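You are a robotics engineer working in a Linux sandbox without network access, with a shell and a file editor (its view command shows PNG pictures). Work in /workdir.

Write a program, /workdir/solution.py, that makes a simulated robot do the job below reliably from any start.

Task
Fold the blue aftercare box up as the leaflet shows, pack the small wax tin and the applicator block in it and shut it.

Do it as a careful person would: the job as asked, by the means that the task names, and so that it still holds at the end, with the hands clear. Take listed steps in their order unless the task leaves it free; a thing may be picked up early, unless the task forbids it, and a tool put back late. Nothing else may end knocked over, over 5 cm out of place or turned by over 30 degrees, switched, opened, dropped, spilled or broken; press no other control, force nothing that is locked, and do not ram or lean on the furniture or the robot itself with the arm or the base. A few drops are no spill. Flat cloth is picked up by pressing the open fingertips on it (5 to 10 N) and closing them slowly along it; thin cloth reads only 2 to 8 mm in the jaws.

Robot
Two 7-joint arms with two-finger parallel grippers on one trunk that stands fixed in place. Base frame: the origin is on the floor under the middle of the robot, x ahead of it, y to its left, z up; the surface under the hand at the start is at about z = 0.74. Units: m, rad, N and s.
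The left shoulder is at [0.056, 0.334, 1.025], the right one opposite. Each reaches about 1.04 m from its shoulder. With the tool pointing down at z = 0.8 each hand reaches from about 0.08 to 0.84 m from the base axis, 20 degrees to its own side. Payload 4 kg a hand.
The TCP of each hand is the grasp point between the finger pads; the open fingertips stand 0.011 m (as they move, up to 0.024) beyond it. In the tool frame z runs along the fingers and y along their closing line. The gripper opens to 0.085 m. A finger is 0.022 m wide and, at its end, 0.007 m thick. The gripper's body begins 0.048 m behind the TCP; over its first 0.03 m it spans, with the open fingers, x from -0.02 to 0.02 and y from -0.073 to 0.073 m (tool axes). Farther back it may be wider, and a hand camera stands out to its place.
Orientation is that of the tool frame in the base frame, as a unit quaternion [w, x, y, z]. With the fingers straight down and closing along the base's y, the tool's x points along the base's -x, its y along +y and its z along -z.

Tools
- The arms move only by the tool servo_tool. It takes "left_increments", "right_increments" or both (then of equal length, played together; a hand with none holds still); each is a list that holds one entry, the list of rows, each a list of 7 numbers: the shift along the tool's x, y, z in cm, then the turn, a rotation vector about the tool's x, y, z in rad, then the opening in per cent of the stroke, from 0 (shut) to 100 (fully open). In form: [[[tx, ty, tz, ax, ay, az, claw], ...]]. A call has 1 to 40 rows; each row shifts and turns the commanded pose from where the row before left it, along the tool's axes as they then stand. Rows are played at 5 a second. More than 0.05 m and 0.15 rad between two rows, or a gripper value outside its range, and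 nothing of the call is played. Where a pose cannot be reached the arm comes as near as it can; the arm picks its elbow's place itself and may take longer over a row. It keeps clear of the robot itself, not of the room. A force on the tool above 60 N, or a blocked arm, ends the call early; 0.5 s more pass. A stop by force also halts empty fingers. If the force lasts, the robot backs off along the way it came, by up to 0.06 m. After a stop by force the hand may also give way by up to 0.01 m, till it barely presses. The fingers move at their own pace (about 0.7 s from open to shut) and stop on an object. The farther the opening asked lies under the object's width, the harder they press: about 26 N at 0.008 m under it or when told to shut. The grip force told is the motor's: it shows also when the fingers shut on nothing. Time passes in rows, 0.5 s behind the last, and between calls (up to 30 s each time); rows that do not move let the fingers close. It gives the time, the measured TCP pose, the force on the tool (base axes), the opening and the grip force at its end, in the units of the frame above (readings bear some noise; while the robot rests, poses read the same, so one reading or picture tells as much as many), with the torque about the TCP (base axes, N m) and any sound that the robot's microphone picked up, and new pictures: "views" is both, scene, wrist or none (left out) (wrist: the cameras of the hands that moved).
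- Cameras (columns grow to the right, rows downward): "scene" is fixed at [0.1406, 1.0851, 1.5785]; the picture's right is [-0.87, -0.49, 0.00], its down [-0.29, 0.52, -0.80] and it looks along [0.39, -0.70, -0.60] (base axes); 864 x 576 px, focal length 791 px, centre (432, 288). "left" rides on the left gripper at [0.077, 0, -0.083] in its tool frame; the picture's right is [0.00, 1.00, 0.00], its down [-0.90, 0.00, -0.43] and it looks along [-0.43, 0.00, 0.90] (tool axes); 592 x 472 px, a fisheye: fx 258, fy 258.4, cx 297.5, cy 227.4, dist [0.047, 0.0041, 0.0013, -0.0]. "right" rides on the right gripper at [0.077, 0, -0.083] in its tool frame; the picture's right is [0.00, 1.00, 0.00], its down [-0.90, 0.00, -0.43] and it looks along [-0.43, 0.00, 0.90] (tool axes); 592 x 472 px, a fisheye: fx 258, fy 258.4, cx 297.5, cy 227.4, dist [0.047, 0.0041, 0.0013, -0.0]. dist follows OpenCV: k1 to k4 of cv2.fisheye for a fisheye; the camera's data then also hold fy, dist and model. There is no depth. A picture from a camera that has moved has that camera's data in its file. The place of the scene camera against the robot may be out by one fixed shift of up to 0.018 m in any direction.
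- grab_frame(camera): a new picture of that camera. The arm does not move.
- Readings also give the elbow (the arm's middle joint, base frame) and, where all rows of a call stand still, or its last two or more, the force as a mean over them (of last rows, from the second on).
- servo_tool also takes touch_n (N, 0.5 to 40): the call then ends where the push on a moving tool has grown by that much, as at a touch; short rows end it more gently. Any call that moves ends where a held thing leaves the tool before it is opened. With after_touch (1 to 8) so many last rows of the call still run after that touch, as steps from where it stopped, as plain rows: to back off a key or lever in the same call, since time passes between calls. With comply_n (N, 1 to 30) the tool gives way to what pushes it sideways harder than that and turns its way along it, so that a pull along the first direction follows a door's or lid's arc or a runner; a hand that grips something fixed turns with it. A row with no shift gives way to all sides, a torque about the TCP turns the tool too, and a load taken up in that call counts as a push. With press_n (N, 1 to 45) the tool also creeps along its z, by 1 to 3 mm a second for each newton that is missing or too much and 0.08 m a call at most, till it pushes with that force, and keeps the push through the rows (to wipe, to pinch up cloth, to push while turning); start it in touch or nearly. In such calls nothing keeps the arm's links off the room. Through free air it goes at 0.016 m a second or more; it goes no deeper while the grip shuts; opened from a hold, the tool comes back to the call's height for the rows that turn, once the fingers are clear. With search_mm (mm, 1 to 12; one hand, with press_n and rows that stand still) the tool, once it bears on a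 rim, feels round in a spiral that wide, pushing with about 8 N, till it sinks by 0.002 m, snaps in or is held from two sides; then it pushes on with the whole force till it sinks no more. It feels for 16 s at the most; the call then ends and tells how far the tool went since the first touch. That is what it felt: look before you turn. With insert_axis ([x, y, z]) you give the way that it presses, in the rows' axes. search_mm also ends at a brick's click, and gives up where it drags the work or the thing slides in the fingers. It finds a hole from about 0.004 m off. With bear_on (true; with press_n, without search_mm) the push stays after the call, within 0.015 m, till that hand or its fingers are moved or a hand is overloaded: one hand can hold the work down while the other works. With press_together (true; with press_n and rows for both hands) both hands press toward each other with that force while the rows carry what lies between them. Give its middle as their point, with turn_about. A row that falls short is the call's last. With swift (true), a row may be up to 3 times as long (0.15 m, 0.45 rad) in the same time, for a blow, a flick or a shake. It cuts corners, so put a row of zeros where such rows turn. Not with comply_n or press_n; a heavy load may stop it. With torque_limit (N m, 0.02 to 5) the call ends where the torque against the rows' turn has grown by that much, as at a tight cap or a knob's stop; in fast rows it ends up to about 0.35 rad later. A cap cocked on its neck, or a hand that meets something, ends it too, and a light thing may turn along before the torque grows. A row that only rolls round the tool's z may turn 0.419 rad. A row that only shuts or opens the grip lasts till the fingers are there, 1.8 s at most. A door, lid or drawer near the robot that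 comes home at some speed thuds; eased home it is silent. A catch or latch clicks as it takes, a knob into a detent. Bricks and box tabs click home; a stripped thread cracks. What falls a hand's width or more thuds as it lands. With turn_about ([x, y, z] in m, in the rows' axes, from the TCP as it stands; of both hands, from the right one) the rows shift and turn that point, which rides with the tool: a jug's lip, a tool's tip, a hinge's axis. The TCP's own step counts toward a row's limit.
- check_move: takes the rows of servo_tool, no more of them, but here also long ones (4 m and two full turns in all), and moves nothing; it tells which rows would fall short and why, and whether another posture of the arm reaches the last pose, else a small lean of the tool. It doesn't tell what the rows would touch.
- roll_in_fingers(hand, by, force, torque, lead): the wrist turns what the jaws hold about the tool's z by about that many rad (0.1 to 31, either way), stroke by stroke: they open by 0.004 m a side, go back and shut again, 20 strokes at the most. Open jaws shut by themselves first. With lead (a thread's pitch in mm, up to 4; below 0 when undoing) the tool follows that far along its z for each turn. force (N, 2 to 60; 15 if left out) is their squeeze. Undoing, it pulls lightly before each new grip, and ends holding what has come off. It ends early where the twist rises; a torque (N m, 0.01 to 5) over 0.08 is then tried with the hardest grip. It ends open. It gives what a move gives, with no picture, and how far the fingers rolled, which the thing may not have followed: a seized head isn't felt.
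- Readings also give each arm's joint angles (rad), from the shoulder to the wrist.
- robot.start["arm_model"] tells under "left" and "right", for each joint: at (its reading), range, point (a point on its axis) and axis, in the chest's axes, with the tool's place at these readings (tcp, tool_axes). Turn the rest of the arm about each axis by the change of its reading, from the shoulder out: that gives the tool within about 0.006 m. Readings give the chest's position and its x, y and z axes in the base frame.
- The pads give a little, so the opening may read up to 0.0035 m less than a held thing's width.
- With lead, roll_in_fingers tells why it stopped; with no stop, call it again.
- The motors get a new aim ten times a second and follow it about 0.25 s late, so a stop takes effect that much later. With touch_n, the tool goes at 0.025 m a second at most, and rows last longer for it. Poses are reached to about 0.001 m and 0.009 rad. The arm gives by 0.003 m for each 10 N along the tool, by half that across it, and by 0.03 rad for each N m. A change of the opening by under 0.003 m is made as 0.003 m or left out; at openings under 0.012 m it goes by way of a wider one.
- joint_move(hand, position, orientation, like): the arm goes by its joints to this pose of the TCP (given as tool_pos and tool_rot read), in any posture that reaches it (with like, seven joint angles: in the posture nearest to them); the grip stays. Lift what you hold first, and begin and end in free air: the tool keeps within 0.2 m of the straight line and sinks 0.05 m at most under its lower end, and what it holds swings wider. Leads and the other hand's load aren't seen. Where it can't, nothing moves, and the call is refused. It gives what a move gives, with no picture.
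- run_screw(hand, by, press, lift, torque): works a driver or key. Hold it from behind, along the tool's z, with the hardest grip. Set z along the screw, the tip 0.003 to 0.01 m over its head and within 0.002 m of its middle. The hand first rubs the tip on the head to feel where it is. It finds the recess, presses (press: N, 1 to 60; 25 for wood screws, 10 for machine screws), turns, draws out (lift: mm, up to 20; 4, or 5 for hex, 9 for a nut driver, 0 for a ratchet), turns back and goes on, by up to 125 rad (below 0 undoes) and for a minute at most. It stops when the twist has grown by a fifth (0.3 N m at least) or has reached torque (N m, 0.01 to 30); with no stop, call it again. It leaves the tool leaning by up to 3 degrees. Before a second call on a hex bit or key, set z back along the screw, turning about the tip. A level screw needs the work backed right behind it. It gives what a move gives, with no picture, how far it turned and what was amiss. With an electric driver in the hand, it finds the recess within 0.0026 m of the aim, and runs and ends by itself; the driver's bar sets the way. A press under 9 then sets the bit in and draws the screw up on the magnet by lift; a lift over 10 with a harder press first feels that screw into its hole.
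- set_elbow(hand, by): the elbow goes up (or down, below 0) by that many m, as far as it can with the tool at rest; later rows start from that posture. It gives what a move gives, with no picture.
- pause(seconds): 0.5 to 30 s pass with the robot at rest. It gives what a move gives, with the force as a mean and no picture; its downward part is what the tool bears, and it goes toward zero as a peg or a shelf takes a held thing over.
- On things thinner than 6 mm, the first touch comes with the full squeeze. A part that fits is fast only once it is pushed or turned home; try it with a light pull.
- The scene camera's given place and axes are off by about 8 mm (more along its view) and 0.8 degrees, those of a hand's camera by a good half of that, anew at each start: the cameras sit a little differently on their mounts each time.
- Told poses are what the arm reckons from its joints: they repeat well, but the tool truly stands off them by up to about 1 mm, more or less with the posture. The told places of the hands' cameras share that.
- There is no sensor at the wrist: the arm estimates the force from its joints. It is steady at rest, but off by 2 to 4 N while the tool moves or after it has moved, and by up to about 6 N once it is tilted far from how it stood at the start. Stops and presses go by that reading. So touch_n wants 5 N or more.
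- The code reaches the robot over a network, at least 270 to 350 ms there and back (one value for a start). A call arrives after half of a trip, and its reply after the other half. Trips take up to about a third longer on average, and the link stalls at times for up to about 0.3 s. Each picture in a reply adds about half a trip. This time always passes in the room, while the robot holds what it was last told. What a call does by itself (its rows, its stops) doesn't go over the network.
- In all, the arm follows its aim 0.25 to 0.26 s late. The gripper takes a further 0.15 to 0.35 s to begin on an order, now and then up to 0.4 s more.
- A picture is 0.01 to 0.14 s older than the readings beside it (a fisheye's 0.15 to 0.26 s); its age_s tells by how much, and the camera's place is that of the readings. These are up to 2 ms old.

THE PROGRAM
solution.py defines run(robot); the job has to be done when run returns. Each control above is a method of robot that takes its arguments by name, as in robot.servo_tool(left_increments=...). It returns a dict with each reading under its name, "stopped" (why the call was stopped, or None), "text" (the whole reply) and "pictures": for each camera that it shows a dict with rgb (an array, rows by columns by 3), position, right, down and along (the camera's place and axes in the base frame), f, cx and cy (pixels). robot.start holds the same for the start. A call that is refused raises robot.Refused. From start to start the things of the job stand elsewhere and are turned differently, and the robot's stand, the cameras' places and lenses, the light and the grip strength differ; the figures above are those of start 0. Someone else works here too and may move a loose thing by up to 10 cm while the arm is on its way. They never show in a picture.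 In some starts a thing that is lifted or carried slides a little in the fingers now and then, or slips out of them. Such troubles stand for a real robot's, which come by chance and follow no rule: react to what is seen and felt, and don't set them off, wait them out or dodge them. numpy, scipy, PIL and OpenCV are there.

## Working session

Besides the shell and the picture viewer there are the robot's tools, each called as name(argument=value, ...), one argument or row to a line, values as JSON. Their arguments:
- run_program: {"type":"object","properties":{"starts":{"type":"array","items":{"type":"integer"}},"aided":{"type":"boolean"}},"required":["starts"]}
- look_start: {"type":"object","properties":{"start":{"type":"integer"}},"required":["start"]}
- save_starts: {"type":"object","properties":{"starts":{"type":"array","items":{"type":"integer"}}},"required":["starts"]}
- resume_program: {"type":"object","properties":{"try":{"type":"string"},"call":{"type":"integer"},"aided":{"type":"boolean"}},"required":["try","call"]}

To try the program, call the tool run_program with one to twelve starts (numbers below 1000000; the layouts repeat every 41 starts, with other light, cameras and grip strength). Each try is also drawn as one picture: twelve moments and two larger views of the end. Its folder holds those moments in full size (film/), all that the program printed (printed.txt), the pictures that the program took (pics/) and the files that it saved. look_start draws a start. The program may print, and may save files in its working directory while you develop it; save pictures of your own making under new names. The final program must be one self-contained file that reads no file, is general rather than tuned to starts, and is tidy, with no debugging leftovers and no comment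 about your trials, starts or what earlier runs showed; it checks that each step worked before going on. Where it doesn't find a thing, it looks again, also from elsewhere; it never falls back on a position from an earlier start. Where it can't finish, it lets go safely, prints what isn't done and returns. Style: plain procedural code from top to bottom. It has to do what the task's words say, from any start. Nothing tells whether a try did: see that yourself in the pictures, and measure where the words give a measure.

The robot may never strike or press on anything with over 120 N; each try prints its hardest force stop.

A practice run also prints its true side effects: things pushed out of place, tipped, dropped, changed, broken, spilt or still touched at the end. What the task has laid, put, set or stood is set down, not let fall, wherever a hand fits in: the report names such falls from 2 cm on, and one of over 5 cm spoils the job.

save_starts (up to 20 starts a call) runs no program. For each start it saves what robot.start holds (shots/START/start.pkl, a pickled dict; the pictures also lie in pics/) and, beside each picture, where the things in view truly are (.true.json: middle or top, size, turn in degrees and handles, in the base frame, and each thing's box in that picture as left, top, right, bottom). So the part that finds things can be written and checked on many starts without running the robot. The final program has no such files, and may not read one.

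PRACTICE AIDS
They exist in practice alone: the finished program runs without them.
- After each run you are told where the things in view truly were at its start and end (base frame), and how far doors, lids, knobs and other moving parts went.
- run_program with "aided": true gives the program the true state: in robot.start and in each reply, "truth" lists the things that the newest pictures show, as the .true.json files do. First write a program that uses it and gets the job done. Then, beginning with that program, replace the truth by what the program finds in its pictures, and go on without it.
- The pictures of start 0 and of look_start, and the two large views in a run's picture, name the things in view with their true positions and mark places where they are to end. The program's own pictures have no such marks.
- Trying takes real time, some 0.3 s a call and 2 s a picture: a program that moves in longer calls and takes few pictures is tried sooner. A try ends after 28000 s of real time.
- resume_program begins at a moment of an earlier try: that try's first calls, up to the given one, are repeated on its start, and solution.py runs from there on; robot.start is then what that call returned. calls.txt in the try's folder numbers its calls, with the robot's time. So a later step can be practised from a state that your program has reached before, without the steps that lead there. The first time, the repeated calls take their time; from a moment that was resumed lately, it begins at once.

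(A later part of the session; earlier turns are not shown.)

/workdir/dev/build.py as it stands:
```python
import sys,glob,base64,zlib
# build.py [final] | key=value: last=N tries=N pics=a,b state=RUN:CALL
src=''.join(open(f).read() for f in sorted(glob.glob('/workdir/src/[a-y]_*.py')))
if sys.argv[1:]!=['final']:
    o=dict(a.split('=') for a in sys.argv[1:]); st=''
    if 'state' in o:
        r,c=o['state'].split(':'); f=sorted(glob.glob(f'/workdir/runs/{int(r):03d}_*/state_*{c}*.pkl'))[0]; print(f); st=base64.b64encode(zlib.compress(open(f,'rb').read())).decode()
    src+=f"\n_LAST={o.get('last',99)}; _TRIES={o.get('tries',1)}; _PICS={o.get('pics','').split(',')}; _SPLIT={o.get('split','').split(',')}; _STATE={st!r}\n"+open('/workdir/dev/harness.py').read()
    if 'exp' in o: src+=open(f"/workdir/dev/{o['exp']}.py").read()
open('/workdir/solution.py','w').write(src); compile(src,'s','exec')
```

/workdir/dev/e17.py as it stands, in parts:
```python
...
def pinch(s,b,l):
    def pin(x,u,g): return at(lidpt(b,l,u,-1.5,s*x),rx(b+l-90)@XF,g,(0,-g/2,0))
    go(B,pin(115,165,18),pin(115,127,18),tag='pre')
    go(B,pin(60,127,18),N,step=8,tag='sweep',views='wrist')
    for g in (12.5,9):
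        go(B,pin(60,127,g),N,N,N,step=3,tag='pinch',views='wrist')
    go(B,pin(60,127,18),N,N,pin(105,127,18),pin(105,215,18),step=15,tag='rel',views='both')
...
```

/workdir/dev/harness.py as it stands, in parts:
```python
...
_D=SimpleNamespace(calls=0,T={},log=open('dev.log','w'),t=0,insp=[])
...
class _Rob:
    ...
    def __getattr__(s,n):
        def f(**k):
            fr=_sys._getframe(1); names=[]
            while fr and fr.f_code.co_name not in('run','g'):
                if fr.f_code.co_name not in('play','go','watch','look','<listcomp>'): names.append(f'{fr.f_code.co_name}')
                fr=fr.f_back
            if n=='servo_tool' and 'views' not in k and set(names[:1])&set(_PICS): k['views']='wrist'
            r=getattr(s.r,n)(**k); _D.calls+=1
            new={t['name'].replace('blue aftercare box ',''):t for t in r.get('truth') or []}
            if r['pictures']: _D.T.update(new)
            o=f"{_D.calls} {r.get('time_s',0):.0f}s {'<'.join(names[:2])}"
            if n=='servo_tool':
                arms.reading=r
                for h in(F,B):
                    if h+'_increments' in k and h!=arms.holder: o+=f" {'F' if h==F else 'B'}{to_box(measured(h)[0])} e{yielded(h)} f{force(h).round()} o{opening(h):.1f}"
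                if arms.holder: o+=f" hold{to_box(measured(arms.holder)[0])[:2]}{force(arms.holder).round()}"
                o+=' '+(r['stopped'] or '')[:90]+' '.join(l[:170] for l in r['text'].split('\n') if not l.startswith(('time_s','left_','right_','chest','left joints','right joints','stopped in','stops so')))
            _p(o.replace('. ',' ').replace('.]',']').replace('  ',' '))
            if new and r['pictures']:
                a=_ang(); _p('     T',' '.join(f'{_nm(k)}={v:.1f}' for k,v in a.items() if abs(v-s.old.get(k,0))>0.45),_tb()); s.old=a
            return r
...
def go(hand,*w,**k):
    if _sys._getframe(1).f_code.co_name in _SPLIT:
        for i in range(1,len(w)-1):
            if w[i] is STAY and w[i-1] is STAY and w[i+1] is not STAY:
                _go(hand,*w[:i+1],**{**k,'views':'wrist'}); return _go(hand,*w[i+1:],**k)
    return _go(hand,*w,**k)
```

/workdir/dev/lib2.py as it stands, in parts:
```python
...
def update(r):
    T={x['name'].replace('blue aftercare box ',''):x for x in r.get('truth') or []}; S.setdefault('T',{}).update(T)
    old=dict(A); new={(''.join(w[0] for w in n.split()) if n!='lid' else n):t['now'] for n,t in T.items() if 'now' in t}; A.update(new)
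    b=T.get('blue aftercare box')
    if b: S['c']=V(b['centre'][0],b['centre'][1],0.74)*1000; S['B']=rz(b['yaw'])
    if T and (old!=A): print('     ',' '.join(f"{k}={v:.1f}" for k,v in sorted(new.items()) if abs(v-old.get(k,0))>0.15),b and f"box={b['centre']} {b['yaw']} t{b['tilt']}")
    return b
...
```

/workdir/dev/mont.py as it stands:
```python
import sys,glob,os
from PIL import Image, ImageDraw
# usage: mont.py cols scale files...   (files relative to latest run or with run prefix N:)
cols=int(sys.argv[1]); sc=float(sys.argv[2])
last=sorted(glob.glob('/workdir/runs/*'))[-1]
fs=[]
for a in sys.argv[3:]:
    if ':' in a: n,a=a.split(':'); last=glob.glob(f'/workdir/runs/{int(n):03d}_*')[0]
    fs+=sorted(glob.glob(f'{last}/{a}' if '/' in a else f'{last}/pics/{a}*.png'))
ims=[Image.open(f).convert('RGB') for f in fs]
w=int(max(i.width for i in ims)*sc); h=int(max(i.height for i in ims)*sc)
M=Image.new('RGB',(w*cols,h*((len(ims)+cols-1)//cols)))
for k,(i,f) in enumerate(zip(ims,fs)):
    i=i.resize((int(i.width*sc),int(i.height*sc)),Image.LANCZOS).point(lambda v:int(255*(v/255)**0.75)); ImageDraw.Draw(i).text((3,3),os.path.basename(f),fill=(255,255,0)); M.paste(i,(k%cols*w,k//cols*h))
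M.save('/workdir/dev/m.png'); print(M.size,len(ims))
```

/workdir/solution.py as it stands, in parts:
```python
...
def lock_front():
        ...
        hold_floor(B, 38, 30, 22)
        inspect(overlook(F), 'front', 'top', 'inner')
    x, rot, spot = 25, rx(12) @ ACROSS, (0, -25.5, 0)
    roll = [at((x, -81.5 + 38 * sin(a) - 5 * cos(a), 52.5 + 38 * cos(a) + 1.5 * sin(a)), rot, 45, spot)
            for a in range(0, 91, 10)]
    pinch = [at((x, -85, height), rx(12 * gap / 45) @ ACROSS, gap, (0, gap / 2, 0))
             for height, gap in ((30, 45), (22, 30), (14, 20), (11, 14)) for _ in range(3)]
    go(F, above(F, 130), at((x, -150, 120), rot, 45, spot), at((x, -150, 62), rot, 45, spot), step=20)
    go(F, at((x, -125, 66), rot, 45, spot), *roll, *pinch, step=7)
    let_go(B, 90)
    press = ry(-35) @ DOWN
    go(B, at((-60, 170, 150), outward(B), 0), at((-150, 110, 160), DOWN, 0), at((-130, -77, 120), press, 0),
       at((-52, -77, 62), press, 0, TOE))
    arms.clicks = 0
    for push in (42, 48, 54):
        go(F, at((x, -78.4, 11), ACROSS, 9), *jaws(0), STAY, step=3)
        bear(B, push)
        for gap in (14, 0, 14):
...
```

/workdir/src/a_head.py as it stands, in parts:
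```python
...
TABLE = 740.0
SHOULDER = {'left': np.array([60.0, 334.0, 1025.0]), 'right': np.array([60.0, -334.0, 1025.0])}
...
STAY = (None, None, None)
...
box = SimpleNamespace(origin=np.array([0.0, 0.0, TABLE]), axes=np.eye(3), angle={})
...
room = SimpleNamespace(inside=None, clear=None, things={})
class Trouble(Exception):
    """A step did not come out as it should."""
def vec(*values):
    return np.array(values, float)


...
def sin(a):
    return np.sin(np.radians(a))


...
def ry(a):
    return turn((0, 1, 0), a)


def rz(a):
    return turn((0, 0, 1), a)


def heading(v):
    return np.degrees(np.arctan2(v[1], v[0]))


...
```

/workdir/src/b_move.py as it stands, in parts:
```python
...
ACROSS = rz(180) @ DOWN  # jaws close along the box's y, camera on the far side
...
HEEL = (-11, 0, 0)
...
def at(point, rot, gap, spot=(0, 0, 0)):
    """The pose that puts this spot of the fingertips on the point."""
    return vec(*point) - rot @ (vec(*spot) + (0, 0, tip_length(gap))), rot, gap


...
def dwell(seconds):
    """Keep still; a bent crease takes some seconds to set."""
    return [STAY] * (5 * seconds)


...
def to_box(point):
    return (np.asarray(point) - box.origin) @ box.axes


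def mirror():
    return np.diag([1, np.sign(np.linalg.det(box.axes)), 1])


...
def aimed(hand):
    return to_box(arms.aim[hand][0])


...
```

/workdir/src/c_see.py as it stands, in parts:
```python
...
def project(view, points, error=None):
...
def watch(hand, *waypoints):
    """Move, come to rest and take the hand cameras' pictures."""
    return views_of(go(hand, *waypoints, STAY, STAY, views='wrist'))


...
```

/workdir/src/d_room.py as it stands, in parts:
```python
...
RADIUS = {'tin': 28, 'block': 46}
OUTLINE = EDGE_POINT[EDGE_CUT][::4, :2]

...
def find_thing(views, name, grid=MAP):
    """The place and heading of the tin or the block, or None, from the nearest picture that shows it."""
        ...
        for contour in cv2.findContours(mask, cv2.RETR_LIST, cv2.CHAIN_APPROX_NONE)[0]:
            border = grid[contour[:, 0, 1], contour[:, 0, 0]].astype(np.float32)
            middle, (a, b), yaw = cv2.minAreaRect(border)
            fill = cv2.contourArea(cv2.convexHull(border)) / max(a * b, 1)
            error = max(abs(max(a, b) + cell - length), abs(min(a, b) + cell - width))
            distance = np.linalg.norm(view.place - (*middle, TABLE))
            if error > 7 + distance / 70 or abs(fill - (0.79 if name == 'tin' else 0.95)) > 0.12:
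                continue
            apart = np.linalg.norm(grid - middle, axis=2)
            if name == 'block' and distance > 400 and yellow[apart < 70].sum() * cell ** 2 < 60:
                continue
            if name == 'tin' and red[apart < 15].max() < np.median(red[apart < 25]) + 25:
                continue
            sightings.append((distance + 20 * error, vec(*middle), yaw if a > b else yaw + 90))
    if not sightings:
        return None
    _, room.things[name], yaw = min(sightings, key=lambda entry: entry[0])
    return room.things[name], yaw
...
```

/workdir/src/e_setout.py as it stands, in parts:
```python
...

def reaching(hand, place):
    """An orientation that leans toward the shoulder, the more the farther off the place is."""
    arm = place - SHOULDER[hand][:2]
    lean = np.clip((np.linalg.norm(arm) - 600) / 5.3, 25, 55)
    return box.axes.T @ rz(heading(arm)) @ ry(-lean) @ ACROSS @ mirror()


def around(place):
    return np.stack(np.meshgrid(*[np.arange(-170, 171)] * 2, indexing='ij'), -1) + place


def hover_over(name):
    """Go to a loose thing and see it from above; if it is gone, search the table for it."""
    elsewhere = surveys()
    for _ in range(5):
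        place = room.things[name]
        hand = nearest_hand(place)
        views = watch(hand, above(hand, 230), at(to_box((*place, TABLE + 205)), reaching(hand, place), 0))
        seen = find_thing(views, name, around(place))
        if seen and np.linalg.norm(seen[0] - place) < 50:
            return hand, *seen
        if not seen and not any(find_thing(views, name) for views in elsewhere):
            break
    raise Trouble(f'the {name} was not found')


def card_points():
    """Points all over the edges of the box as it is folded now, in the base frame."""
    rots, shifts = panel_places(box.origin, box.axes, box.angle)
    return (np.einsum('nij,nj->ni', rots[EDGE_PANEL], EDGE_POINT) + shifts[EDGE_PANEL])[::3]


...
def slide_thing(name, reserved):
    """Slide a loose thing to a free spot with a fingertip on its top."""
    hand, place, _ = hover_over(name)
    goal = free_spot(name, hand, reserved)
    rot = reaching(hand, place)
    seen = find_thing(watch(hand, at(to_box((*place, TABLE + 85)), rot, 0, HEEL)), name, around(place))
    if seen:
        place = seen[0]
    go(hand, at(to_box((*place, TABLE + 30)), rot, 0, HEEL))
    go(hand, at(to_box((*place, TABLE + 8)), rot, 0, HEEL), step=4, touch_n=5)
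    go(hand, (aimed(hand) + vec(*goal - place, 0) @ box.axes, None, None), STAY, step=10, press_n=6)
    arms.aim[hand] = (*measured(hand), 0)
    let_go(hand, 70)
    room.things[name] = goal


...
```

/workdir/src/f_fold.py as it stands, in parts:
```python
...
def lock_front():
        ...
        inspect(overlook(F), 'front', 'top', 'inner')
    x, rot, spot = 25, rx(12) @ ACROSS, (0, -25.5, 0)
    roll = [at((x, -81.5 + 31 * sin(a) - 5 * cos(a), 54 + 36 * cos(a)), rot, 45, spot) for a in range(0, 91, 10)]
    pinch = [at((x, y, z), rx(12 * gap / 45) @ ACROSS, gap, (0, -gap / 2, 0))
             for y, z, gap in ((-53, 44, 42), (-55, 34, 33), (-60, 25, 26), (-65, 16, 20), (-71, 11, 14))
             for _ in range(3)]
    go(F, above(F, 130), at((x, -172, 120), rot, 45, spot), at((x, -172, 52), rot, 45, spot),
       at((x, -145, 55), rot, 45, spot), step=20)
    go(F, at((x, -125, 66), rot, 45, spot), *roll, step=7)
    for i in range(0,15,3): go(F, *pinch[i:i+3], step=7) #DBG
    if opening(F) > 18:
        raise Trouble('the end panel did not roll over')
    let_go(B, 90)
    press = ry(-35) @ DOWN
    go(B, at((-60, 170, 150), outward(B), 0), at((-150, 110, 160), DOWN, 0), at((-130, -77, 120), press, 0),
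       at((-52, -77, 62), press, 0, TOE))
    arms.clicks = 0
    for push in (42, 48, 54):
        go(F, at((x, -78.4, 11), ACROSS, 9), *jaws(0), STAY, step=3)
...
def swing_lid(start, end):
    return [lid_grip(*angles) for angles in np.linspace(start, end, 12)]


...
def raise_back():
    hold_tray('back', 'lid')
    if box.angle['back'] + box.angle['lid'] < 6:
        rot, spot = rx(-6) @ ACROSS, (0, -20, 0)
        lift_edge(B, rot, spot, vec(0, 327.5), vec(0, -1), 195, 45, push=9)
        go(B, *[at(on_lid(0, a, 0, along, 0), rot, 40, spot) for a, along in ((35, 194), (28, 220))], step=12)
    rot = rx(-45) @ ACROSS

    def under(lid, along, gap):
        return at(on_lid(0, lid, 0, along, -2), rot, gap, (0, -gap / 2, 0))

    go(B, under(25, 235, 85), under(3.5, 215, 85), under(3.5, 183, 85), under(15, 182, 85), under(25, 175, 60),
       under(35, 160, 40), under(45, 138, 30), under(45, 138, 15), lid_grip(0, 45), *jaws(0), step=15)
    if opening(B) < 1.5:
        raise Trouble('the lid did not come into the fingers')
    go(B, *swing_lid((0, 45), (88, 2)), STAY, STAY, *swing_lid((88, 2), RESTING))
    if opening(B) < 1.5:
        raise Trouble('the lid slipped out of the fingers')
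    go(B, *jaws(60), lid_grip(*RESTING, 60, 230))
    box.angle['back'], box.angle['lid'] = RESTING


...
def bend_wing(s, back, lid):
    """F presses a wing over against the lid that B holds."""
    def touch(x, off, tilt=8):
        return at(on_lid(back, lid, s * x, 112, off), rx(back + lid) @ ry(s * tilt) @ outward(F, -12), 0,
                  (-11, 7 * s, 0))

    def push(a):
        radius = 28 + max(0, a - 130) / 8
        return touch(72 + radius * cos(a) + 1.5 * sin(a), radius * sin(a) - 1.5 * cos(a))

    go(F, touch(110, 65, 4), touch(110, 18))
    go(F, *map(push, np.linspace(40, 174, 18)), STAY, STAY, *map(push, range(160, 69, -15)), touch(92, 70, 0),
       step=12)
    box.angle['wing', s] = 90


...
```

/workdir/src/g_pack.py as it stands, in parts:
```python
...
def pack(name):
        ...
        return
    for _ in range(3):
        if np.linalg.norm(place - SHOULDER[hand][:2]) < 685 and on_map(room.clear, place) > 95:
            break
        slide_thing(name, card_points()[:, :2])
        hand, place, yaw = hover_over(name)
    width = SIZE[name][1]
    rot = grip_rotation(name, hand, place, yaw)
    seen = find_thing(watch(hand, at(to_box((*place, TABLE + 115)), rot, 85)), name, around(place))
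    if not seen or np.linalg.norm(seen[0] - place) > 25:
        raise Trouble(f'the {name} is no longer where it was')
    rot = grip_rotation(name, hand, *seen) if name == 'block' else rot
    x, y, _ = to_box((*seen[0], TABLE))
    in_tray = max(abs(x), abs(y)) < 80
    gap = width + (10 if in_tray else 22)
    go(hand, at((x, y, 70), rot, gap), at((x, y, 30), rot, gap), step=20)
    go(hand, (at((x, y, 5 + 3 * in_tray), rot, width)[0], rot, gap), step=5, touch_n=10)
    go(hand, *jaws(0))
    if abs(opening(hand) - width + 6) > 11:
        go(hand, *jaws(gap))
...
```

```bash
cd /workdir; dev/l | grep -v -E "hold_floor|clear_hands|overlook|let_go|lift_side|bend_side|fold_ear|raise_front" | sed 's/<[a-z_]*//'
```

```text
/workdir/runs/063_start3
== fold_sides at call 18 [546. 131.8] -5.5 [-1.6 -0.9 11.4 0.4 0.3 0.2] [-1.3 4. -8.3 -0.1 0.2 -0.3]
 T box[0. -0.8 1. ] -0.5d t0
 SEE box[-0.1 -1.1 1. ] -0.4d t0 s- 0/0 s+ 0/0
 T s-=35.1 box[4. -1.7 1. ] -1.4d t0
 SEE box[0.4 -0.1 1. ] -1.0d t0 s- 37/35 s+ 0/0
 T s-=88.4 e--=-18.1 e-+=-18.1 box[0.4 -0.1 1. ] -1.0d t0
 SEE box[0.3 -0.4 1. ] -0.8d t0 s- 90/88 s+ 0/0
 T s+=38.3 box[-1.7 -0.6 1. ] 0.2d t0
 SEE box[-0.4 -0.6 1. ] -0.3d t0 s- 90/88 s+ 38/38
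 T s+=87.1 e+-=-13.1 e++=-13.1 box[-0.4 -0.6 1. ] -0.3d t0
 SEE box[-0.3 -0.8 1. ] -0.5d t0 s- 89/88 s+ 88/87
== fold_back_ears at call 47 [548.4 130.8] -5.5
 T box[-0.3 -0.8 1. ] -0.5d t0
 SEE box[0.2 0.2 1. ] -0.4d t0 s- 89/88 s+ 88/87 e-+ -17/-18 e++ -13/-13
 T s-=82.9 e-+=92.5 s+=79.4 e++=92.3 box[0.2 0.2 1. ] -0.4d t0
 SEE box[0.3 -1.1 1. ] -0.3d t0 s- 85/83 s+ 79/79 e-+ 98/92 e++ 94/92
== fold_front_ears at call 60 [547.8 131.1] -5.7
 T box[0.4 -2.1 1. ] -0.3d t0
 SEE box[0.9 -0.6 1. ] -0.1d t0 s- 84/83 s+ 80/79 e-- -18/-18 e+- -12/-13
 T s-=82.3 e--=94.3 s+=81.6 e+-=93.5 box[0.9 -0.6 1. ] -0.1d t0
 SEE box[0.7 0.7 1. ] -0.1d t0 s- 84/82 s+ 83/82 e-- 97/94 e+- 94/94
== lock_front at call 80 [547.2 128.4] -5.9
81 314s lock_front F[25.5 -174.8 67.4] e[0.5 -0.8 -1.6] f[-1 0 0] o44.9 hold[1 40.4][0 0 32] 
 T front=48.7 top=0.8 inner=21.5 box[0.6 1.7 1. ] -0.1d t0
82 319s lock_front F[25.5 -78.4 71.5] e[0.5 1.1 3.5] f[-1 1 7] o45.6 hold[1 40.4][-1 0 32] 
 T front=91.8 top=13.3 inner=86.3 e--=102.5 e+-=101.0 box[0.6 1.7 1. ] -0.1d t0
83 321s lock_front F[25.7 -75.2 64.5] e[0.7 2.3 4.8] f[-1 1 7] o43.5 hold[1 40.3][-1 0 32] 
 T front=87.1 top=11.3 inner=107.7 s-=83.7 e--=89.2 s+=83.9 e+-=89.6 box[0.6 1.7 1. ] -0.1d t0
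84 323s lock_front F[26 -70.5 58.4] e[1 4.1 5.8] f[-2 3 10] o35.4 hold[1 40.3][0 0 32] 
 T front=89.8 top=14.1 inner=121.8 s-=84.8 s+=84.8 box[0.6 1.7 1. ] -0.1d t0
85 326s lock_front F[24.9 -72.3 47.1] e[-0.1 3.2 1.7] f[0 1 1] o25.8 hold[0.7 40.3][-1 0 4] LEFT 4
 T front=90.3 top=22.7 inner=125.4 s-=86.4 s+=86.4 box[0.7 0.7 1. ] -0.1d t0
86 327s lock_front F[25 -72.8 47.2] e[0 2.8 1.8] f[0 2 1] o25.8 hold[0.9 40.2][-1 -1 4] LEFT 1
 T top=22.1 box[0.7 0.7 1. ] -0.1d t0
87 329s lock_front F[24.8 -73 47.7] e[-0.2 2.6 2.3] f[-1 4 2] o25.5 hold[0.8 40.4][0 -2 34] 
 T inner=126.3 box[0.7 0.7 1. ] -0.1d t0
88 331s lock_front F[24.7 -74.7 45.4] e[-0.3 2.4 7.7] f[-3 2 9] o21.8 hold[0.7 40.4][0 -2 34] 
 T top=31.4 inner=125.4 box[0.7 0.7 1. ] -0.1d t0
89 334s lock_front F[25.4 -77.8 37.7] e[0.4 1.7 4 ] f[0 0 0] o15.3 hold[0.4 40.6][1 -1 4] LEFT 3
 T top=49.4 inner=121.1 s-=87.4 s+=87.4 box[0.8 -0.3 1. ] -0.1d t0
90 336s lock_front F[25.9 -77.7 37.5] e[0.9 1.8 3.8] f[1 0 5] o15.3 hold[1.2 40.5][-1 1 35] 
 T box[0.8 -0.3 1. ] -0.1d t0
92 348s lock_front B[-147 46.9 167.9] e[0.9 -0.7 -1.3] f[0 0 2] o0.0 
 T top=50.7 box[0.9 -1.3 2. ] -0.1d t0
93 351s lock_front B[-55.5 -78 85.8] e[1.2 -1 -2.2] f[1 -1 3] o0.0 
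 T box[0.9 -1.3 1. ] -0.1d t0
94 354s lock_front F[25.7 -78.1 34 ] e[0.7 0.3 -0.5] f[-1 -1 1] o9.2 
 T top=58.1 back=-0.7 box[0.7 0.7 2. ] -0.1d t0
95 357s bear B[-56.1 -78 81.9] e[6.4 -4 17.6] f[2 -1 34] o0.0 
96 358s bear B[-56.4 -77.9 81.6] e[6.8 -5 23.4] f[-1 -1 45] o0.0 
97 360s lock_front F[25.3 -78.1 34.3] e[0.3 0.3 -0.2] f[-1 0 1] o13.9 hold[-56.6 -76.8][-1 -1 42] heard: click, click
 T top=85.2 inner=95.3 back=-0.2 s-=89.0 s+=89.0 box[0.7 0.7 2. ] -0.1d t0
99 365s lock_front F[25.7 -77.6 110.6] e[0.7 0.8 0.6] f[0 0 -1] o29.9 
 T front=89.5 top=84.3 box[0.7 0.7 2. ] -0.1d t0
100 373s lock_front B[-69.2 148.7 170.1] e[0.8 -1.3 -0.4] f[-2 -1 2] o40.1 
 T box[0.7 0.7 2. ] -0.1d t0
== raise_back at call 100 [547.2 128.4] -5.9
101 376s hold_tray B[-69.8 189.1 240.6] e[0.2 -0.9 -0.4] f[0 0 2] o85.3 
105 385s hold_tray B[-70.2 188.9 241 ] e[-0.2 -1.1 0 ] f[1 -2 2] o85.3 hold[-0.2 -30.6][-1 1 24] 
 T box[0.7 0.7 1. ] -0.1d t0
 SEE box[-0.7 -0.6 1. ] -0.7d t0 back 0/0 lid 0/-0
106 392s lift_edge B[0.1 320.2 24.5] e[0.1 1.4 5.1] f[-2 1 13] o41.1 hold[-2 -31.8][-1 1 23] 
107 394s lift_edge B[-0.2 312.2 25.6] e[-0.2 -1.5 0 ] f[1 0 2] o40.5 hold[-1.9 -31.8][-1 1 24] 
108 396s lift_edge B[-0.1 307.9 26 ] e[-0.1 7.2 0.4] f[0 10 2] o41.5 hold[-1.9 -31.7][-2 -1 24] 
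109 401s lift_edge B[-0.8 249.2 163.2] e[-0.8 4.9 3.2] f[-2 7 8] o41.1 hold[-1.8 -32 ][-1 1 24] 
110 403s raise_back B[-0.2 308 126.3] e[-0.2 -1.2 -0.9] f[1 -2 2] o40.5 hold[-1.8 -32 ][-1 0 24] 
111 410s raise_back B[-0.1 243.8 115.5] e[-0.1 -3.4 -0.5] f[-1 -4 2] o3.1 hold[-1.8 -32 ][-1 1 24] 
112 416s raise_back B[0.1 223.8 152.3] e[0.1 -4.8 -1.1] f[0 -7 -4] o2.7 hold[-1.1 -30.7][0 3 23] 
113 421s raise_back B[0.5 282.1 217.4] e[0.5 -1.3 -1.2] f[0 -1 4] o59.8 hold[-1.1 -30.6][0 3 22] 
== fold_wings at call 113 [548.8 129.5] -5.3
114 423s hold_tray B[-69.7 188.5 239.7] e[0.3 -1.5 -1.3] f[0 -1 3] o84.7 hold[-1.1 -30.7][0 3 22] 
 T back=29.5 box[-0.8 0.4 1. ] -0.7d t0
 SEE box[-1.6 -0.6 1. ] -0.6d t0 back 30/30 lid 12/0 w- 1/0 w+ -2/0
115 432s break_wing B[-98 202.1 122.2] e[0 -1.4 -1.3] f[1 -3 2] o2.7 hold[-1.7 -31.8][0 3 22] 
116 440s break_wing B[-85.6 273.4 239.1] e[1 -0.2 -1.4] f[0 -1 2] o20.1 hold[-2.4 -30.6][1 5 22] 
117 446s break_wing B[98.4 201.8 121.1] e[0.4 -1.7 -2.4] f[-1 -2 2] o2.7 hold[-2.4 -30.6][1 5 22] 
118 454s break_wing B[86.8 273.6 238.8] e[0.2 0 -1.7] f[1 -1 3] o20.1 hold[-3 -29.6][0 6 22] 
119 459s fold_wings B[0.6 225.6 146.3] e[0.6 2.8 -0.2] f[1 5 6] o3.1 hold[-2.9 -30.3][0 5 22] 
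120 462s fold_wings B[0.9 95.2 210.5] e[0.9 -1.4 -1.8] f[-2 -1 -3] o3.1 hold[-2.7 -30.9][0 5 23] 
122 468s fold_wings F[-0.4 -32.8 165 ] e[-0.4 0.7 0 ] f[-1 3 1] o0.0 
123 470s bend_wing F[-120.4 55 156.8] e[0.1 0.9 0.3] f[-1 2 1] o0.0 
124 475s bend_wing F[-50.7 66.6 156.4] e[-1.3 -0.4 -0.1] f[-4 0 1] o0.0 
 T back=59.7 lid=27.9 w-=167.4 w+=52.9 box[1.9 -5.3 6. ] 0.4d t3
125 478s bend_wing F[-100.3 1.4 157.3] e[-1.3 0.5 0.8] f[-1 3 2] o0.0 
126 482s bend_wing F[120 54.5 157.6] e[-0.5 0.4 1.1] f[-1 3 0] o0.0 
127 487s bend_wing F[52.7 64.2 156.8] e[3.3 -2.9 0.3] f[3 0 0] o0.0 
 T back=58.6 lid=29.1 w-=88.4 w+=159.5 box[-4. -6.9 6. ] 0.4d t3
128 490s bend_wing F[98.4 1.9 157.6] e[-0.6 1 1.1] f[-1 3 2] o0.0 
129 492s fold_wings F[-0.4 -61.3 152 ] e[-0.4 -0.5 0 ] f[0 2 0] o0.0 
130 497s fold_wings B[0.4 286.1 221.8] e[0.4 -1.6 -2 ] f[1 0 2] o49.6 
131 499s hold_tray B[-69 189.6 239.3] e[1 -0.4 -1.7] f[0 0 3] o85.3 
135 507s hold_tray B[-69.3 187.9 239.1] e[0.7 -2.1 -1.9] f[1 -1 4] o85.3 hold[-0.7 -30.9][-3 1 26] 
 T back=30.0 box[-1.8 2.3 1. ] -0.6d t0
 SEE box[-1. 0.1 1. ] -1.2d t0 back 29/30 lid 17/29 w- 88/88 w+ 84/160
== TROUBLE a wing does not stay folded
```

```bash
cd /workdir && python3 - <<'E'
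p='src/f_fold.py'; s=open(p).read()
s=s.replace("np.linspace(40, 174, 18)), STAY, STAY,","np.linspace(40, 174, 18)), *dwell(8),")
s=s.replace("*swing_lid((0, 45), (88, 2)), STAY, STAY,","*swing_lid((0, 45), (88, 2)), *dwell(1),")
s=s.replace("""*roll, step=7)
    for i in range(0,15,3): go(F, *pinch[i:i+3], step=7) #DBG
""","""*roll, *pinch, step=7)
""")
open(p,'w').write(s)
p='dev/harness.py'; s=open(p).read()
s=s.replace("if r['pictures']: _D.T.update(new)","if r['pictures']: _D.T={**{n:t for n,t in _D.T.items() if 'now' not in t},**new}")
s=s.replace("s.old=a","s.old.update(a)")
open(p,'w').write(s)
E
python3 dev/build.py state=63:fold_wings split=fold_flap pics=shut
```

```text
/workdir/runs/063_start3/state_113_fold_wings.pkl
```

resume_program(
  try="063_start3",
  call=113,
  aided=true,
)

```text
start 3: the program ran to its end; ended at 677 s after 70 calls; force stops 0; side effects: none; picture: runs/064_start3/film.png
truly, at the start (base frame, m): blue aftercare box middle [0.661, 0.158, 0.741], turned 5.0 degrees; small wax tin middle [0.602, -0.151, 0.749], turned 171.0 degrees; blue aftercare box inside top [0.661, 0.16, 0.743], turned 5.0 degrees; applicator block middle [0.805, -0.206, 0.749], turned -46.0 degrees; blue aftercare box left back ear middle [0.549, 0.255, 0.741], turned to 0.0 degrees (shut 90.0, open 0.0); blue aftercare box left side middle [0.559, 0.149, 0.741], turned to -0.0 degrees (shut 90.0, open 0.0); blue aftercare box left lid wing middle [0.55, 0.361, 0.741], turned to 0.0 degrees (shut 90.0, open 0.0); blue aftercare box back wall middle [0.651, 0.265, 0.741], turned to -0.0 degrees (shut 90.0, open 0.0); blue aftercare box left front ear middle [0.569, 0.042, 0.741], turned to -0.0 degrees (shut 90.0, open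 0.0); blue aftercare box lid middle [0.642, 0.366, 0.741], turned to 0.0 degrees (shut 90.0, open 0.0); blue aftercare box front wall middle [0.67, 0.051, 0.741], turned to -0.0 degrees (shut 90.0, open 0.0); blue aftercare box inner wall middle [0.676, -0.006, 0.741], turned to 0.0 degrees (shut 90.0, open 0.0); blue aftercare box right back ear middle [0.753, 0.273, 0.741], turned to 0.0 degrees (shut 90.0, open 0.0); blue aftercare box wall top middle [0.673, 0.022, 0.741], turned to -0.0 degrees (shut 90.0, open 0.0); blue aftercare box right side middle [0.762, 0.167, 0.741], turned to -0.0 degrees (shut 90.0, open 0.0); blue aftercare box lid flap middle [0.633, 0.463, 0.741], turned to 0.0 degrees (shut 90.0, open 0.0)
truly, at the end (base frame, m): blue aftercare box middle [0.549, 0.135, 0.741], turned -6.0 degrees; small wax tin middle [0.548, 0.103, 0.752], turned -130.0 degrees; blue aftercare box inside top [0.549, 0.136, 0.743], turned -6.0 degrees; applicator block middle [0.805, -0.206, 0.749], turned -46.0 degrees; blue aftercare box lid flap middle [0.573, 0.376, 0.885], turned to 51.0 degrees (shut 90.0, open 0.0); blue aftercare box left lid wing middle [0.498, 0.316, 0.831], turned to 99.7 degrees (shut 90.0, open 0.0); scent pot middle [0.97, -0.37, 0.76], turned -99.0 degrees; blue aftercare box lid middle [0.567, 0.319, 0.814], turned to 15.3 degrees (shut 90.0, open 0.0); scent pot middle [1.02, -0.31, 0.76], turned -85.0 degrees; blue aftercare box wall top middle [0.541, 0.057, 0.793], turned to 84.2 degrees (shut 90.0, open 0.0); blue aftercare box right lid wing middle [0.635, 0.302, 0.831], turned to 96.4 degrees (shut 90.0, open 0.0); blue aftercare box front wall middle [0.541, 0.053, 0.767], turned to 89.5 degrees (shut 90.0, open 0.0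); blue aftercare box left back ear middle [0.508, 0.216, 0.767], turned to 92.3 degrees (shut 90.0, open 0.0); blue aftercare box inner wall middle [0.541, 0.06, 0.768], turned to 95.0 degrees (shut 90.0, open 0.0); blue aftercare box right side middle [0.625, 0.127, 0.767], turned to 89.0 degrees (shut 90.0, open 0.0)
truly, parts that move: blue aftercare box left back ear turns from 90 (shut) to 0 (open) degrees: 0 at the start, -30.9 to 157.1 on the way, 92.3 at the end; blue aftercare box left side turns from 90 (shut) to 0 (open) degrees: -0 at the start, -0 to 147.6 on the way, 89 at the end; blue aftercare box left lid wing turns from 90 (shut) to 0 (open) degrees: 0 at the start, 0 to 167.5 on the way, 99.7 at the end; blue aftercare box back wall turns from 90 (shut) to 0 (open) degrees: -0 at the start, -0.7 to 60.6 on the way, 25.7 at the end; blue aftercare box left front ear turns from 90 (shut) to 0 (open) degrees: -0 at the start, -31 to 159.7 on the way, 89.6 at the end; blue aftercare box lid turns from 90 (shut) to 0 (open) degrees: 0 at the start, -0.1 to 42.4 on the way, 15.3 at the end; blue aftercare box front wall turns from 90 (shut) to 0 (open) degrees: -0 at the start, -0 to 91.8 on the way, 89.5 at the end; blue aftercare box inner wall turns from 90 (shut) to 0 (open) degrees: 0 at the start, -2.4 to 126.3 on the way, 95 at the end
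Trying to pack the block: the block was not found
Not done: pack the block; shut the lid
```

```bash
cd /workdir; dev/l | grep -v -E "hold_floor|clear_hands|overlook|let_go|_wing" | sed 's/<[a-z_]*//'
```

```text
/workdir/runs/064_start3
 T front=89.5 top=84.2 inner=94.9 back=29.5 s-=89.1 e--=89.6 e-+=92.4 s+=89.1 e+-=89.6 e++=92.2 box[-0.8 0.4 1. ] -0.7d t0
 SEE box[-1.3 -0.7 1. ] -0.6d t0 back 30/30 lid 12/-99 w- 1/0 w+ -1/-99
 T back=30.2 w-=99.7 box[-0.8 4.4 1. ] -0.6d t0
 SEE box[-1. -0.3 1. ] -1.2d t0 back 29/30 lid 16/-99 w- 100/100 w+ 96/-99
== fold_flap at call 135 [550. 135.2] -4.8
136 531s fold_flap B[0.3 239.5 166.1] e[0.3 -1.3 -1.8] f[1 0 2] o3.1 hold[-1.2 -35 ][-1 1 24] 
137 536s fold_flap B[0.6 241.8 116.7] e[0.6 1.5 -0.2] f[-3 -1 7] o3.1 hold[-1.2 -34.5][-1 1 24] 
 T lid=22.3 flap=96.6 w+=96.4 box[-1. -0.3 1. ] -1.2d t0
138 542s fold_flap B[0.2 194.4 231.3] e[0.2 -0.1 -2.4] f[1 -2 3] o29.9 hold[-1.1 -34.5][-1 1 25] 
139 544s hold_tray B[-69.5 189.6 239.2] e[0.5 -0.4 -1.8] f[1 0 2] o85.3 hold[-1.1 -34.5][-1 1 24] 
 T back=25.8 flap=51.0 box[-1. -0.3 1. ] -1.2d t0
 SEE box[-1.4 -0.7 1. ] -1.1d t0 back 26/26 lid 15/-99 flap 54/51
== pack_tin at call 140 [550.4 135.5] -4.9
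141 552s stand_aside B[-245.3 294.5 275.2] e[1.2 -1 -1.9] f[0 -1 2] o60.5 
142 558s hover_over F[62 -279.1 227.8] e[-0.2 1.5 1.1] f[-1 0 0] o0.0 
 T lid=15.3 box[-1.4 -0.7 1. ] -1.1d t0
 SEE tin [606.4 -152.1] (array([4.4, -1.1]), -86, 0.749, 0)
143 560s pack F[80.4 -280.5 127 ] e[0.1 1.3 1 ] f[-1 0 0] o85.3 
 T box[-1.4 -0.7 1. ] -1.1d t0
 SEE tin [603.4 -151.6] (array([1.4, -0.6]), 9, 0.749, 0)
144 562s pack F[77.4 -280.1 43.6] e[0.1 1.5 0.6] f[0 0 1] o78.5 
145 564s pack F[77.7 -280.4 23.8] e[0.5 1.2 0.9] f[-1 1 1] o78.5 
146 566s pack F[77.9 -280.4 24.8] e[0.7 1.2 1.9] f[-1 1 1] o55.8 
147 572s pack F[-0.2 -31.5 105.4] e[-0.2 1.5 1 ] f[-2 -1 0] o55.8 
148 576s pack F[1 -31.6 27.4] e[1 1.4 4.5] f[-3 -1 7] o55.8 
149 581s pack F[0 -33.2 99.8] e[0 -0.2 -0.2] f[-1 0 1] o64.3 
150 586s stand_aside F[-169.1 -600.9 278.7] e[0.6 2.2 1.6] f[-1 0 0] o60.5 
151 590s hover_over B[-7.6 -30.8 225.8] e[1.9 -1.4 -0.9] f[-1 -1 4] o0.0 
 T box[-1.4 -0.7 1. ] -1.1d t0
 SEE tin [549.7 99.5] (array([1.7, -3.5]), 20, 0.752, 0)
== pack_block at call 151 [550.4 135.5] -4.9
152 593s stand_aside B[-245.8 294.4 275.8] e[0.7 -1 -1.3] f[0 -2 3] o59.8 
153 598s hover_over F[259.2 -321 227.5] e[0 1.5 1.1] f[-1 0 0] o0.0 
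 T box[-1.4 -0.7 1. ] -1.1d t0
 SEE block None None
154 602s surveys<genexpr> F[-29.6 -247.4 291.8] e[-0.2 1.6 0.8] f[0 0 0] o85.3 B[-94.9 185.5 289.3] e[1.7 -1.5 -1.7] f[0 0 3] o85.3 
 T box[-1.4 -0.7 1. ] -1.1d t0
 SEE block [804. -202.] (array([-1., 4.]), 1, 0.749, 0)
155 605s stand_aside B[-245.7 294 275.1] e[0.7 -1.4 -2 ] f[2 0 2] o59.8 
156 609s hover_over F[270.6 -315.8 226.8] e[0.6 2 0.9] f[-1 -1 0] o0.0 
 T box[-1.4 -0.7 1. ] -1.1d t0
 SEE block [802.3 -212.2] (array([-2.7, -6.2]), 3, 0.749, 0)
157 610s stand_aside B[-245.3 293.7 275.1] e[1.1 -1.7 -2 ] f[0 -1 2] o59.8 
158 612s hover_over F[269.8 -326 227 ] e[0.4 1.9 1 ] f[-1 0 1] o0.0 
 T box[-1.4 -0.7 1. ] -1.1d t0
 SEE block None None
159 616s surveys<genexpr> F[-29 -247.4 292.1] e[0.4 1.5 1.1] f[-1 1 0] o85.3 B[-95.6 185.5 289 ] e[1.1 -1.4 -2 ] f[-1 -2 4] o85.3 
 T box[-1.4 -0.7 1. ] -1.1d t0
 SEE block [804. -202.] (array([-1., 4.]), 1, 0.749, 0)
160 619s stand_aside B[-246 294 274.6] e[0.4 -1.5 -2.5] f[1 -2 3] o59.8 
161 623s hover_over F[270.3 -316.1 227 ] e[0.2 1.7 1.1] f[-1 0 0] o0.0 
 T box[-1.4 -0.7 1. ] -1.1d t0
 SEE block [802.1 -212. ] (array([-2.9, -6. ]), 3, 0.749, 0)
162 625s slide_thing F[279.2 -324.3 112.7] e[0.6 1 1.4] f[-1 0 -1] o0.0 
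 T box[-1.4 -0.7 1. ] -1.1d t0
 SEE block [714.2 -264.5] (array([-90.8, -58.5]), 67, 0.749, 0)
163 627s slide_thing F[195.8 -383.6 58.4] e[0.4 1.6 2.1] f[-1 -1 -1] o0.0 
164 629s slide_thing F[196.1 -383.9 34.9] e[0.7 1.3 0.6] f[-1 0 0] o0.0 
165 631s slide_thing F[184.8 -344.6 26.9] e[7 1.4 -7.4] f[-1 -4 4] o0.0 
167 634s stand_aside B[-245.6 293.7 274.7] e[0.9 -1.7 -2.4] f[1 -3 4] o59.8 
168 636s hover_over F[170.9 -347.4 225.1] e[1 0.7 -1.6] f[0 0 -1] o0.0 
 T box[-1.4 -0.7 1. ] -1.1d t0
 SEE block [807.4 -206.5] (array([2.4, -0.5]), 0, 0.749, 0)
169 638s stand_aside B[-245.6 293.7 274.7] e[0.9 -1.7 -2.4] f[1 -2 3] o59.8 
170 640s hover_over F[274.2 -320 222.2] e[0.6 1.9 -3.6] f[-1 -1 0] o0.0 
 T box[-1.4 -0.7 1. ] -1.1d t0
 SEE block None None
171 644s surveys<genexpr> F[-28.7 -249.3 290.7] e[0.6 -0.3 -0.3] f[1 -1 0] o84.7 B[-95.5 185.7 288.7] e[1.2 -1.2 -2.3] f[0 -1 3] o85.3 
 T box[-1.4 -0.7 1. ] -1.1d t0
 SEE block [803. -199.] (array([-2., 7.]), 1, 0.749, 0)
172 647s stand_aside B[-246.1 294.5 275.1] e[0.4 -1 -2 ] f[2 0 2] o59.8 
173 651s hover_over F[269.7 -313.7 223.1] e[0.8 1.2 -2.8] f[-1 0 0] o0.0 
 T box[-1.4 -0.7 1. ] -1.1d t0
 SEE block None None
174 656s surveys<genexpr> F[-91.6 6.3 291.6] e[-0.3 -0.4 0.6] f[0 0 -1] o84.7 B[-158.6 451.8 287.9] e[0.9 -0.7 -3.1] f[-1 -1 2] o85.3 
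 T box[-1.4 -0.7 1. ] -1.1d t0
 SEE block None None
175 661s surveys<genexpr> F[-51.2 -562.8 290.2] e[1.6 -0.8 -0.8] f[0 2 1] o84.7 B[-73.3 -63.6 288.7] e[2.1 -1.4 -2.3] f[0 -1 4] o85.3 
 T box[-1.4 -0.7 1. ] -1.1d t0
 SEE block [803. -203.] (array([-2., 3.]), 1, 0.749, 0)
176 664s stand_aside B[-245.3 294.2 274.9] e[1.1 -1.2 -2.2] f[0 -2 2] o59.8 
177 669s hover_over F[269.8 -316.6 223 ] e[0.6 2.2 -3 ] f[-1 -1 0] o0.0 
 T box[-1.4 -0.7 1. ] -1.1d t0
 SEE block None None
== TROUBLE the block was not found
```

```bash
cd /workdir && ls runs/064*/pics | grep png | tr '\n' ' '; 
```

```text
153_left.png 153_right.png 178_left.png 178_right.png 180_left.png 180_right.png 182_left.png 182_right.png 186_right.png 187_right.png 196_left.png 198_right.png 199_left.png 199_right.png 199_scene.png 201_right.png 203_right.png 204_left.png 204_right.png 204_scene.png 206_right.png 207_right.png 213_right.png 215_right.png 216_left.png 216_right.png 216_scene.png 218_right.png 219_left.png 219_right.png 219_scene.png 220_left.png 220_right.png 220_scene.png 222_right.png 
```

```bash
cd /workdir && python3 dev/mont.py 3 0.7 198_right 207_right 213_right
```

```text
(1242, 330) 3
```

View /workdir/dev/m.png

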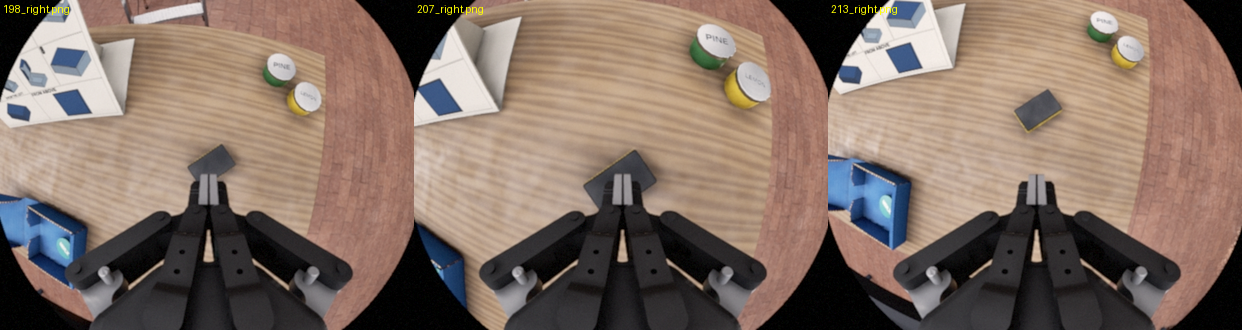

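```bash
cd /workdir && python3 - <<'E'
p='src/e_setout.py'; s=open(p).read()
s=s.replace('''def reaching(hand, place):
    """An orientation that leans toward the shoulder, the more the farther off the place is."""
    arm = place - SHOULDER[hand][:2]
    lean = np.clip((np.linalg.norm(arm) - 600) / 5.3, 25, 55)
    return box.axes.T @ rz(heading(arm)) @ ry(-lean) @ ACROSS @ mirror()
''','''def reaching(hand, place, height, short=0.0):
    """Shut fingers over a place, or short of it to see it; the farther off, the more they lean."""
    arm = place - SHOULDER[hand][:2]
    lean = np.clip((np.linalg.norm(arm) - 600) / 5.3, 25, 55)
    point = vec(*place, TABLE + height) - rz(heading(arm))[:, 0] * short * height * sin(lean - 15)
    return at(to_box(point), box.axes.T @ rz(heading(arm)) @ ry(-lean) @ ACROSS @ mirror(), 0, HEEL)
''')
s=s.replace("at(to_box((*place, TABLE + 205)), reaching(hand, place), 0))","reaching(hand, place, 205, short=0.8))")
a=s.index("    rot = reaching(hand, place)\n"); b=s.index("    go(hand, (aimed(hand) + vec(*goal")
s=s[:a]+'''    place, _ = confirm(watch(hand, reaching(hand, place, 85, short=1.5)), name)
    go(hand, reaching(hand, place, 50), reaching(hand, place, 28))
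    go(hand, reaching(hand, place, 4), step=4, touch_n=5)
'''+s[b:]
s=s.replace('''def card_points''','''def confirm(views, name):
    """See a thing once more, from close by, just before touching it."""
    place = room.things[name]
    seen = find_thing(views, name, around(place))
    if not seen or np.linalg.norm(seen[0] - place) > 25:
        raise Trouble(f'the {name} is no longer where it was')
    return seen


def card_points''')
s=s.replace("go(hand, (aimed(hand) + vec(*goal - place, 0) @ box.axes, None, None), STAY, step=10, press_n=6)","go(hand, *dwell(1), (aimed(hand) + vec(*goal - place, 0) @ box.axes, None, None), STAY, step=8, press_n=6)")
open(p,'w').write(s)
p='src/g_pack.py'; s=open(p).read()
s=s.replace('''    seen = find_thing(watch(hand, at(to_box((*place, TABLE + 115)), rot, 85)), name, around(place))
    if not seen or np.linalg.norm(seen[0] - place) > 25:
        raise Trouble(f'the {name} is no longer where it was')
''','''    seen = confirm(watch(hand, at(to_box((*place, TABLE + 115)), rot, 85)), name)
''')
open(p,'w').write(s)
p='src/d_room.py'; s=open(p).read()
s=s.replace('''            apart = np.linalg.norm(grid - middle, axis=2)
''','''            if view.name != 'scene' and project(view, vec(*middle, TABLE + 17))[1] > GRIPPER_ROW:
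                continue
            apart = np.linalg.norm(grid - middle, axis=2)
''')
s=s.replace("OUTLINE = ","GRIPPER_ROW = 310  # below this row a hand's camera sees mostly its own gripper\nOUTLINE = ")
open(p,'w').write(s)
E
python3 dev/build.py state=64:pack_block pics=shut; tail -5 runs/064*/calls.txt; grep -n . runs/064*/calls.txt | sed -n '149,153p' | cut -c1-150
```

```text
/workdir/runs/064_start3/state_151_pack_block.pkl
179 671.9 s servo_tool
180 672.9 s servo_tool
181 674.1 s servo_tool
182 675.7 s servo_tool
183 676.7 s servo_tool
149:149 580.6 s servo_tool
150:150 585.9 s servo_tool
151:151 589.7 s servo_tool
152:152 592.7 s servo_tool
153:153 597.8 s servo_tool
```

resume_program(
  try="064_start3",
  call=151,
  aided=true,
)

```text
start 3: the program ran to its end; ended at 651 s after 24 calls; force stops 0; side effects: none; picture: runs/065_start3/film.png
truly, at the start (base frame, m): blue aftercare box middle [0.661, 0.158, 0.741], turned 5.0 degrees; small wax tin middle [0.602, -0.151, 0.749], turned 171.0 degrees; blue aftercare box inside top [0.661, 0.16, 0.743], turned 5.0 degrees; applicator block middle [0.805, -0.206, 0.749], turned -46.0 degrees; blue aftercare box left back ear middle [0.549, 0.255, 0.741], turned to 0.0 degrees (shut 90.0, open 0.0); blue aftercare box left side middle [0.559, 0.149, 0.741], turned to -0.0 degrees (shut 90.0, open 0.0); blue aftercare box left lid wing middle [0.55, 0.361, 0.741], turned to 0.0 degrees (shut 90.0, open 0.0); blue aftercare box back wall middle [0.651, 0.265, 0.741], turned to -0.0 degrees (shut 90.0, open 0.0); blue aftercare box left front ear middle [0.569, 0.042, 0.741], turned to -0.0 degrees (shut 90.0, open 0.0); blue aftercare box lid middle [0.642, 0.366, 0.741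], turned to 0.0 degrees (shut 90.0, open 0.0); blue aftercare box front wall middle [0.67, 0.051, 0.741], turned to -0.0 degrees (shut 90.0, open 0.0); blue aftercare box inner wall middle [0.676, -0.006, 0.741], turned to 0.0 degrees (shut 90.0, open 0.0); blue aftercare box right back ear middle [0.753, 0.273, 0.741], turned to 0.0 degrees (shut 90.0, open 0.0); blue aftercare box wall top middle [0.673, 0.022, 0.741], turned to -0.0 degrees (shut 90.0, open 0.0); blue aftercare box right side middle [0.762, 0.167, 0.741], turned to -0.0 degrees (shut 90.0, open 0.0); blue aftercare box lid flap middle [0.633, 0.463, 0.741], turned to 0.0 degrees (shut 90.0, open 0.0)
truly, at the end (base frame, m): blue aftercare box middle [0.549, 0.135, 0.741], turned -6.0 degrees; small wax tin middle [0.548, 0.103, 0.752], turned -130.0 degrees; blue aftercare box inside top [0.549, 0.137, 0.743], turned -6.0 degrees; applicator block middle [0.56, 0.175, 0.752], turned -5.0 degrees; blue aftercare box left back ear middle [0.508, 0.216, 0.767], turned to 92.3 degrees (shut 90.0, open 0.0); blue aftercare box right back ear middle [0.605, 0.207, 0.767], turned to 92.0 degrees (shut 90.0, open 0.0); blue aftercare box wall top middle [0.541, 0.057, 0.793], turned to 84.2 degrees (shut 90.0, open 0.0); blue aftercare box left lid wing middle [0.498, 0.316, 0.831], turned to 99.7 degrees (shut 90.0, open 0.0); blue aftercare box right lid wing middle [0.636, 0.302, 0.831], turned to 96.4 degrees (shut 90.0, open 0.0); blue aftercare box left side middle [0.472, 0.142, 0.767], turned to 89.0 degrees (shut 90.0, open 0.0); blue aftercare box right side middle [0.625, 0.127, 0.767], turned to 89.0 degrees (shut 90.0, open 0.0); blue aftercare box lid middle [0.567, 0.319, 0.814], turned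 to 15.3 degrees (shut 90.0, open 0.0); blue aftercare box back wall middle [0.559, 0.239, 0.753], turned to 25.7 degrees (shut 90.0, open 0.0); blue aftercare box inner wall middle [0.541, 0.061, 0.768], turned to 95.0 degrees (shut 90.0, open 0.0); blue aftercare box front wall middle [0.541, 0.053, 0.767], turned to 89.5 degrees (shut 90.0, open 0.0); blue aftercare box right front ear middle [0.588, 0.052, 0.768], turned to 89.6 degrees (shut 90.0, open 0.0)
truly, parts that move: blue aftercare box left back ear turns from 90 (shut) to 0 (open) degrees: 0 at the start, 0 to 92.4 on the way, 92.3 at the end; blue aftercare box left side turns from 90 (shut) to 0 (open) degrees: -0 at the start, -0 to 89.1 on the way, 89 at the end; blue aftercare box left lid wing turns from 90 (shut) to 0 (open) degrees: 0 at the start, 0 to 99.7 on the way, 99.7 at the end; blue aftercare box back wall turns from 90 (shut) to 0 (open) degrees: -0 at the start, -0 to 73.5 on the way, 25.7 at the end; blue aftercare box left front ear turns from 90 (shut) to 0 (open) degrees: -0 at the start, -0 to -0 on the way, -0 at the end; blue aftercare box lid turns from 90 (shut) to 0 (open) degrees: 0 at the start, 0 to 28.9 on the way, 15.3 at the end; blue aftercare box front wall turns from 90 (shut) to 0 (open) degrees: -0 at the start, -0 to 89.5 on the way, 89.5 at the end; blue aftercare box inner wall turns from 90 (shut) to 0 (open) degrees: 0 at the start, 0 to 95 on the way, 95 at the end
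Trying to pack the block: right hand out of reach, approached as far as the arm can: row 3 (row 3: joint 4 at its end (1 is at the shoulder); short by 0.037 m and 0.0 rad)
The right hand could not draw back fully: right hand out of reach, approached as far as the arm can: row 1 (row 1: joint 4 at its end (1 is at the shoulder); short by 0.016 m and 0.0 rad)
Not done: pack the block; shut the lid
```

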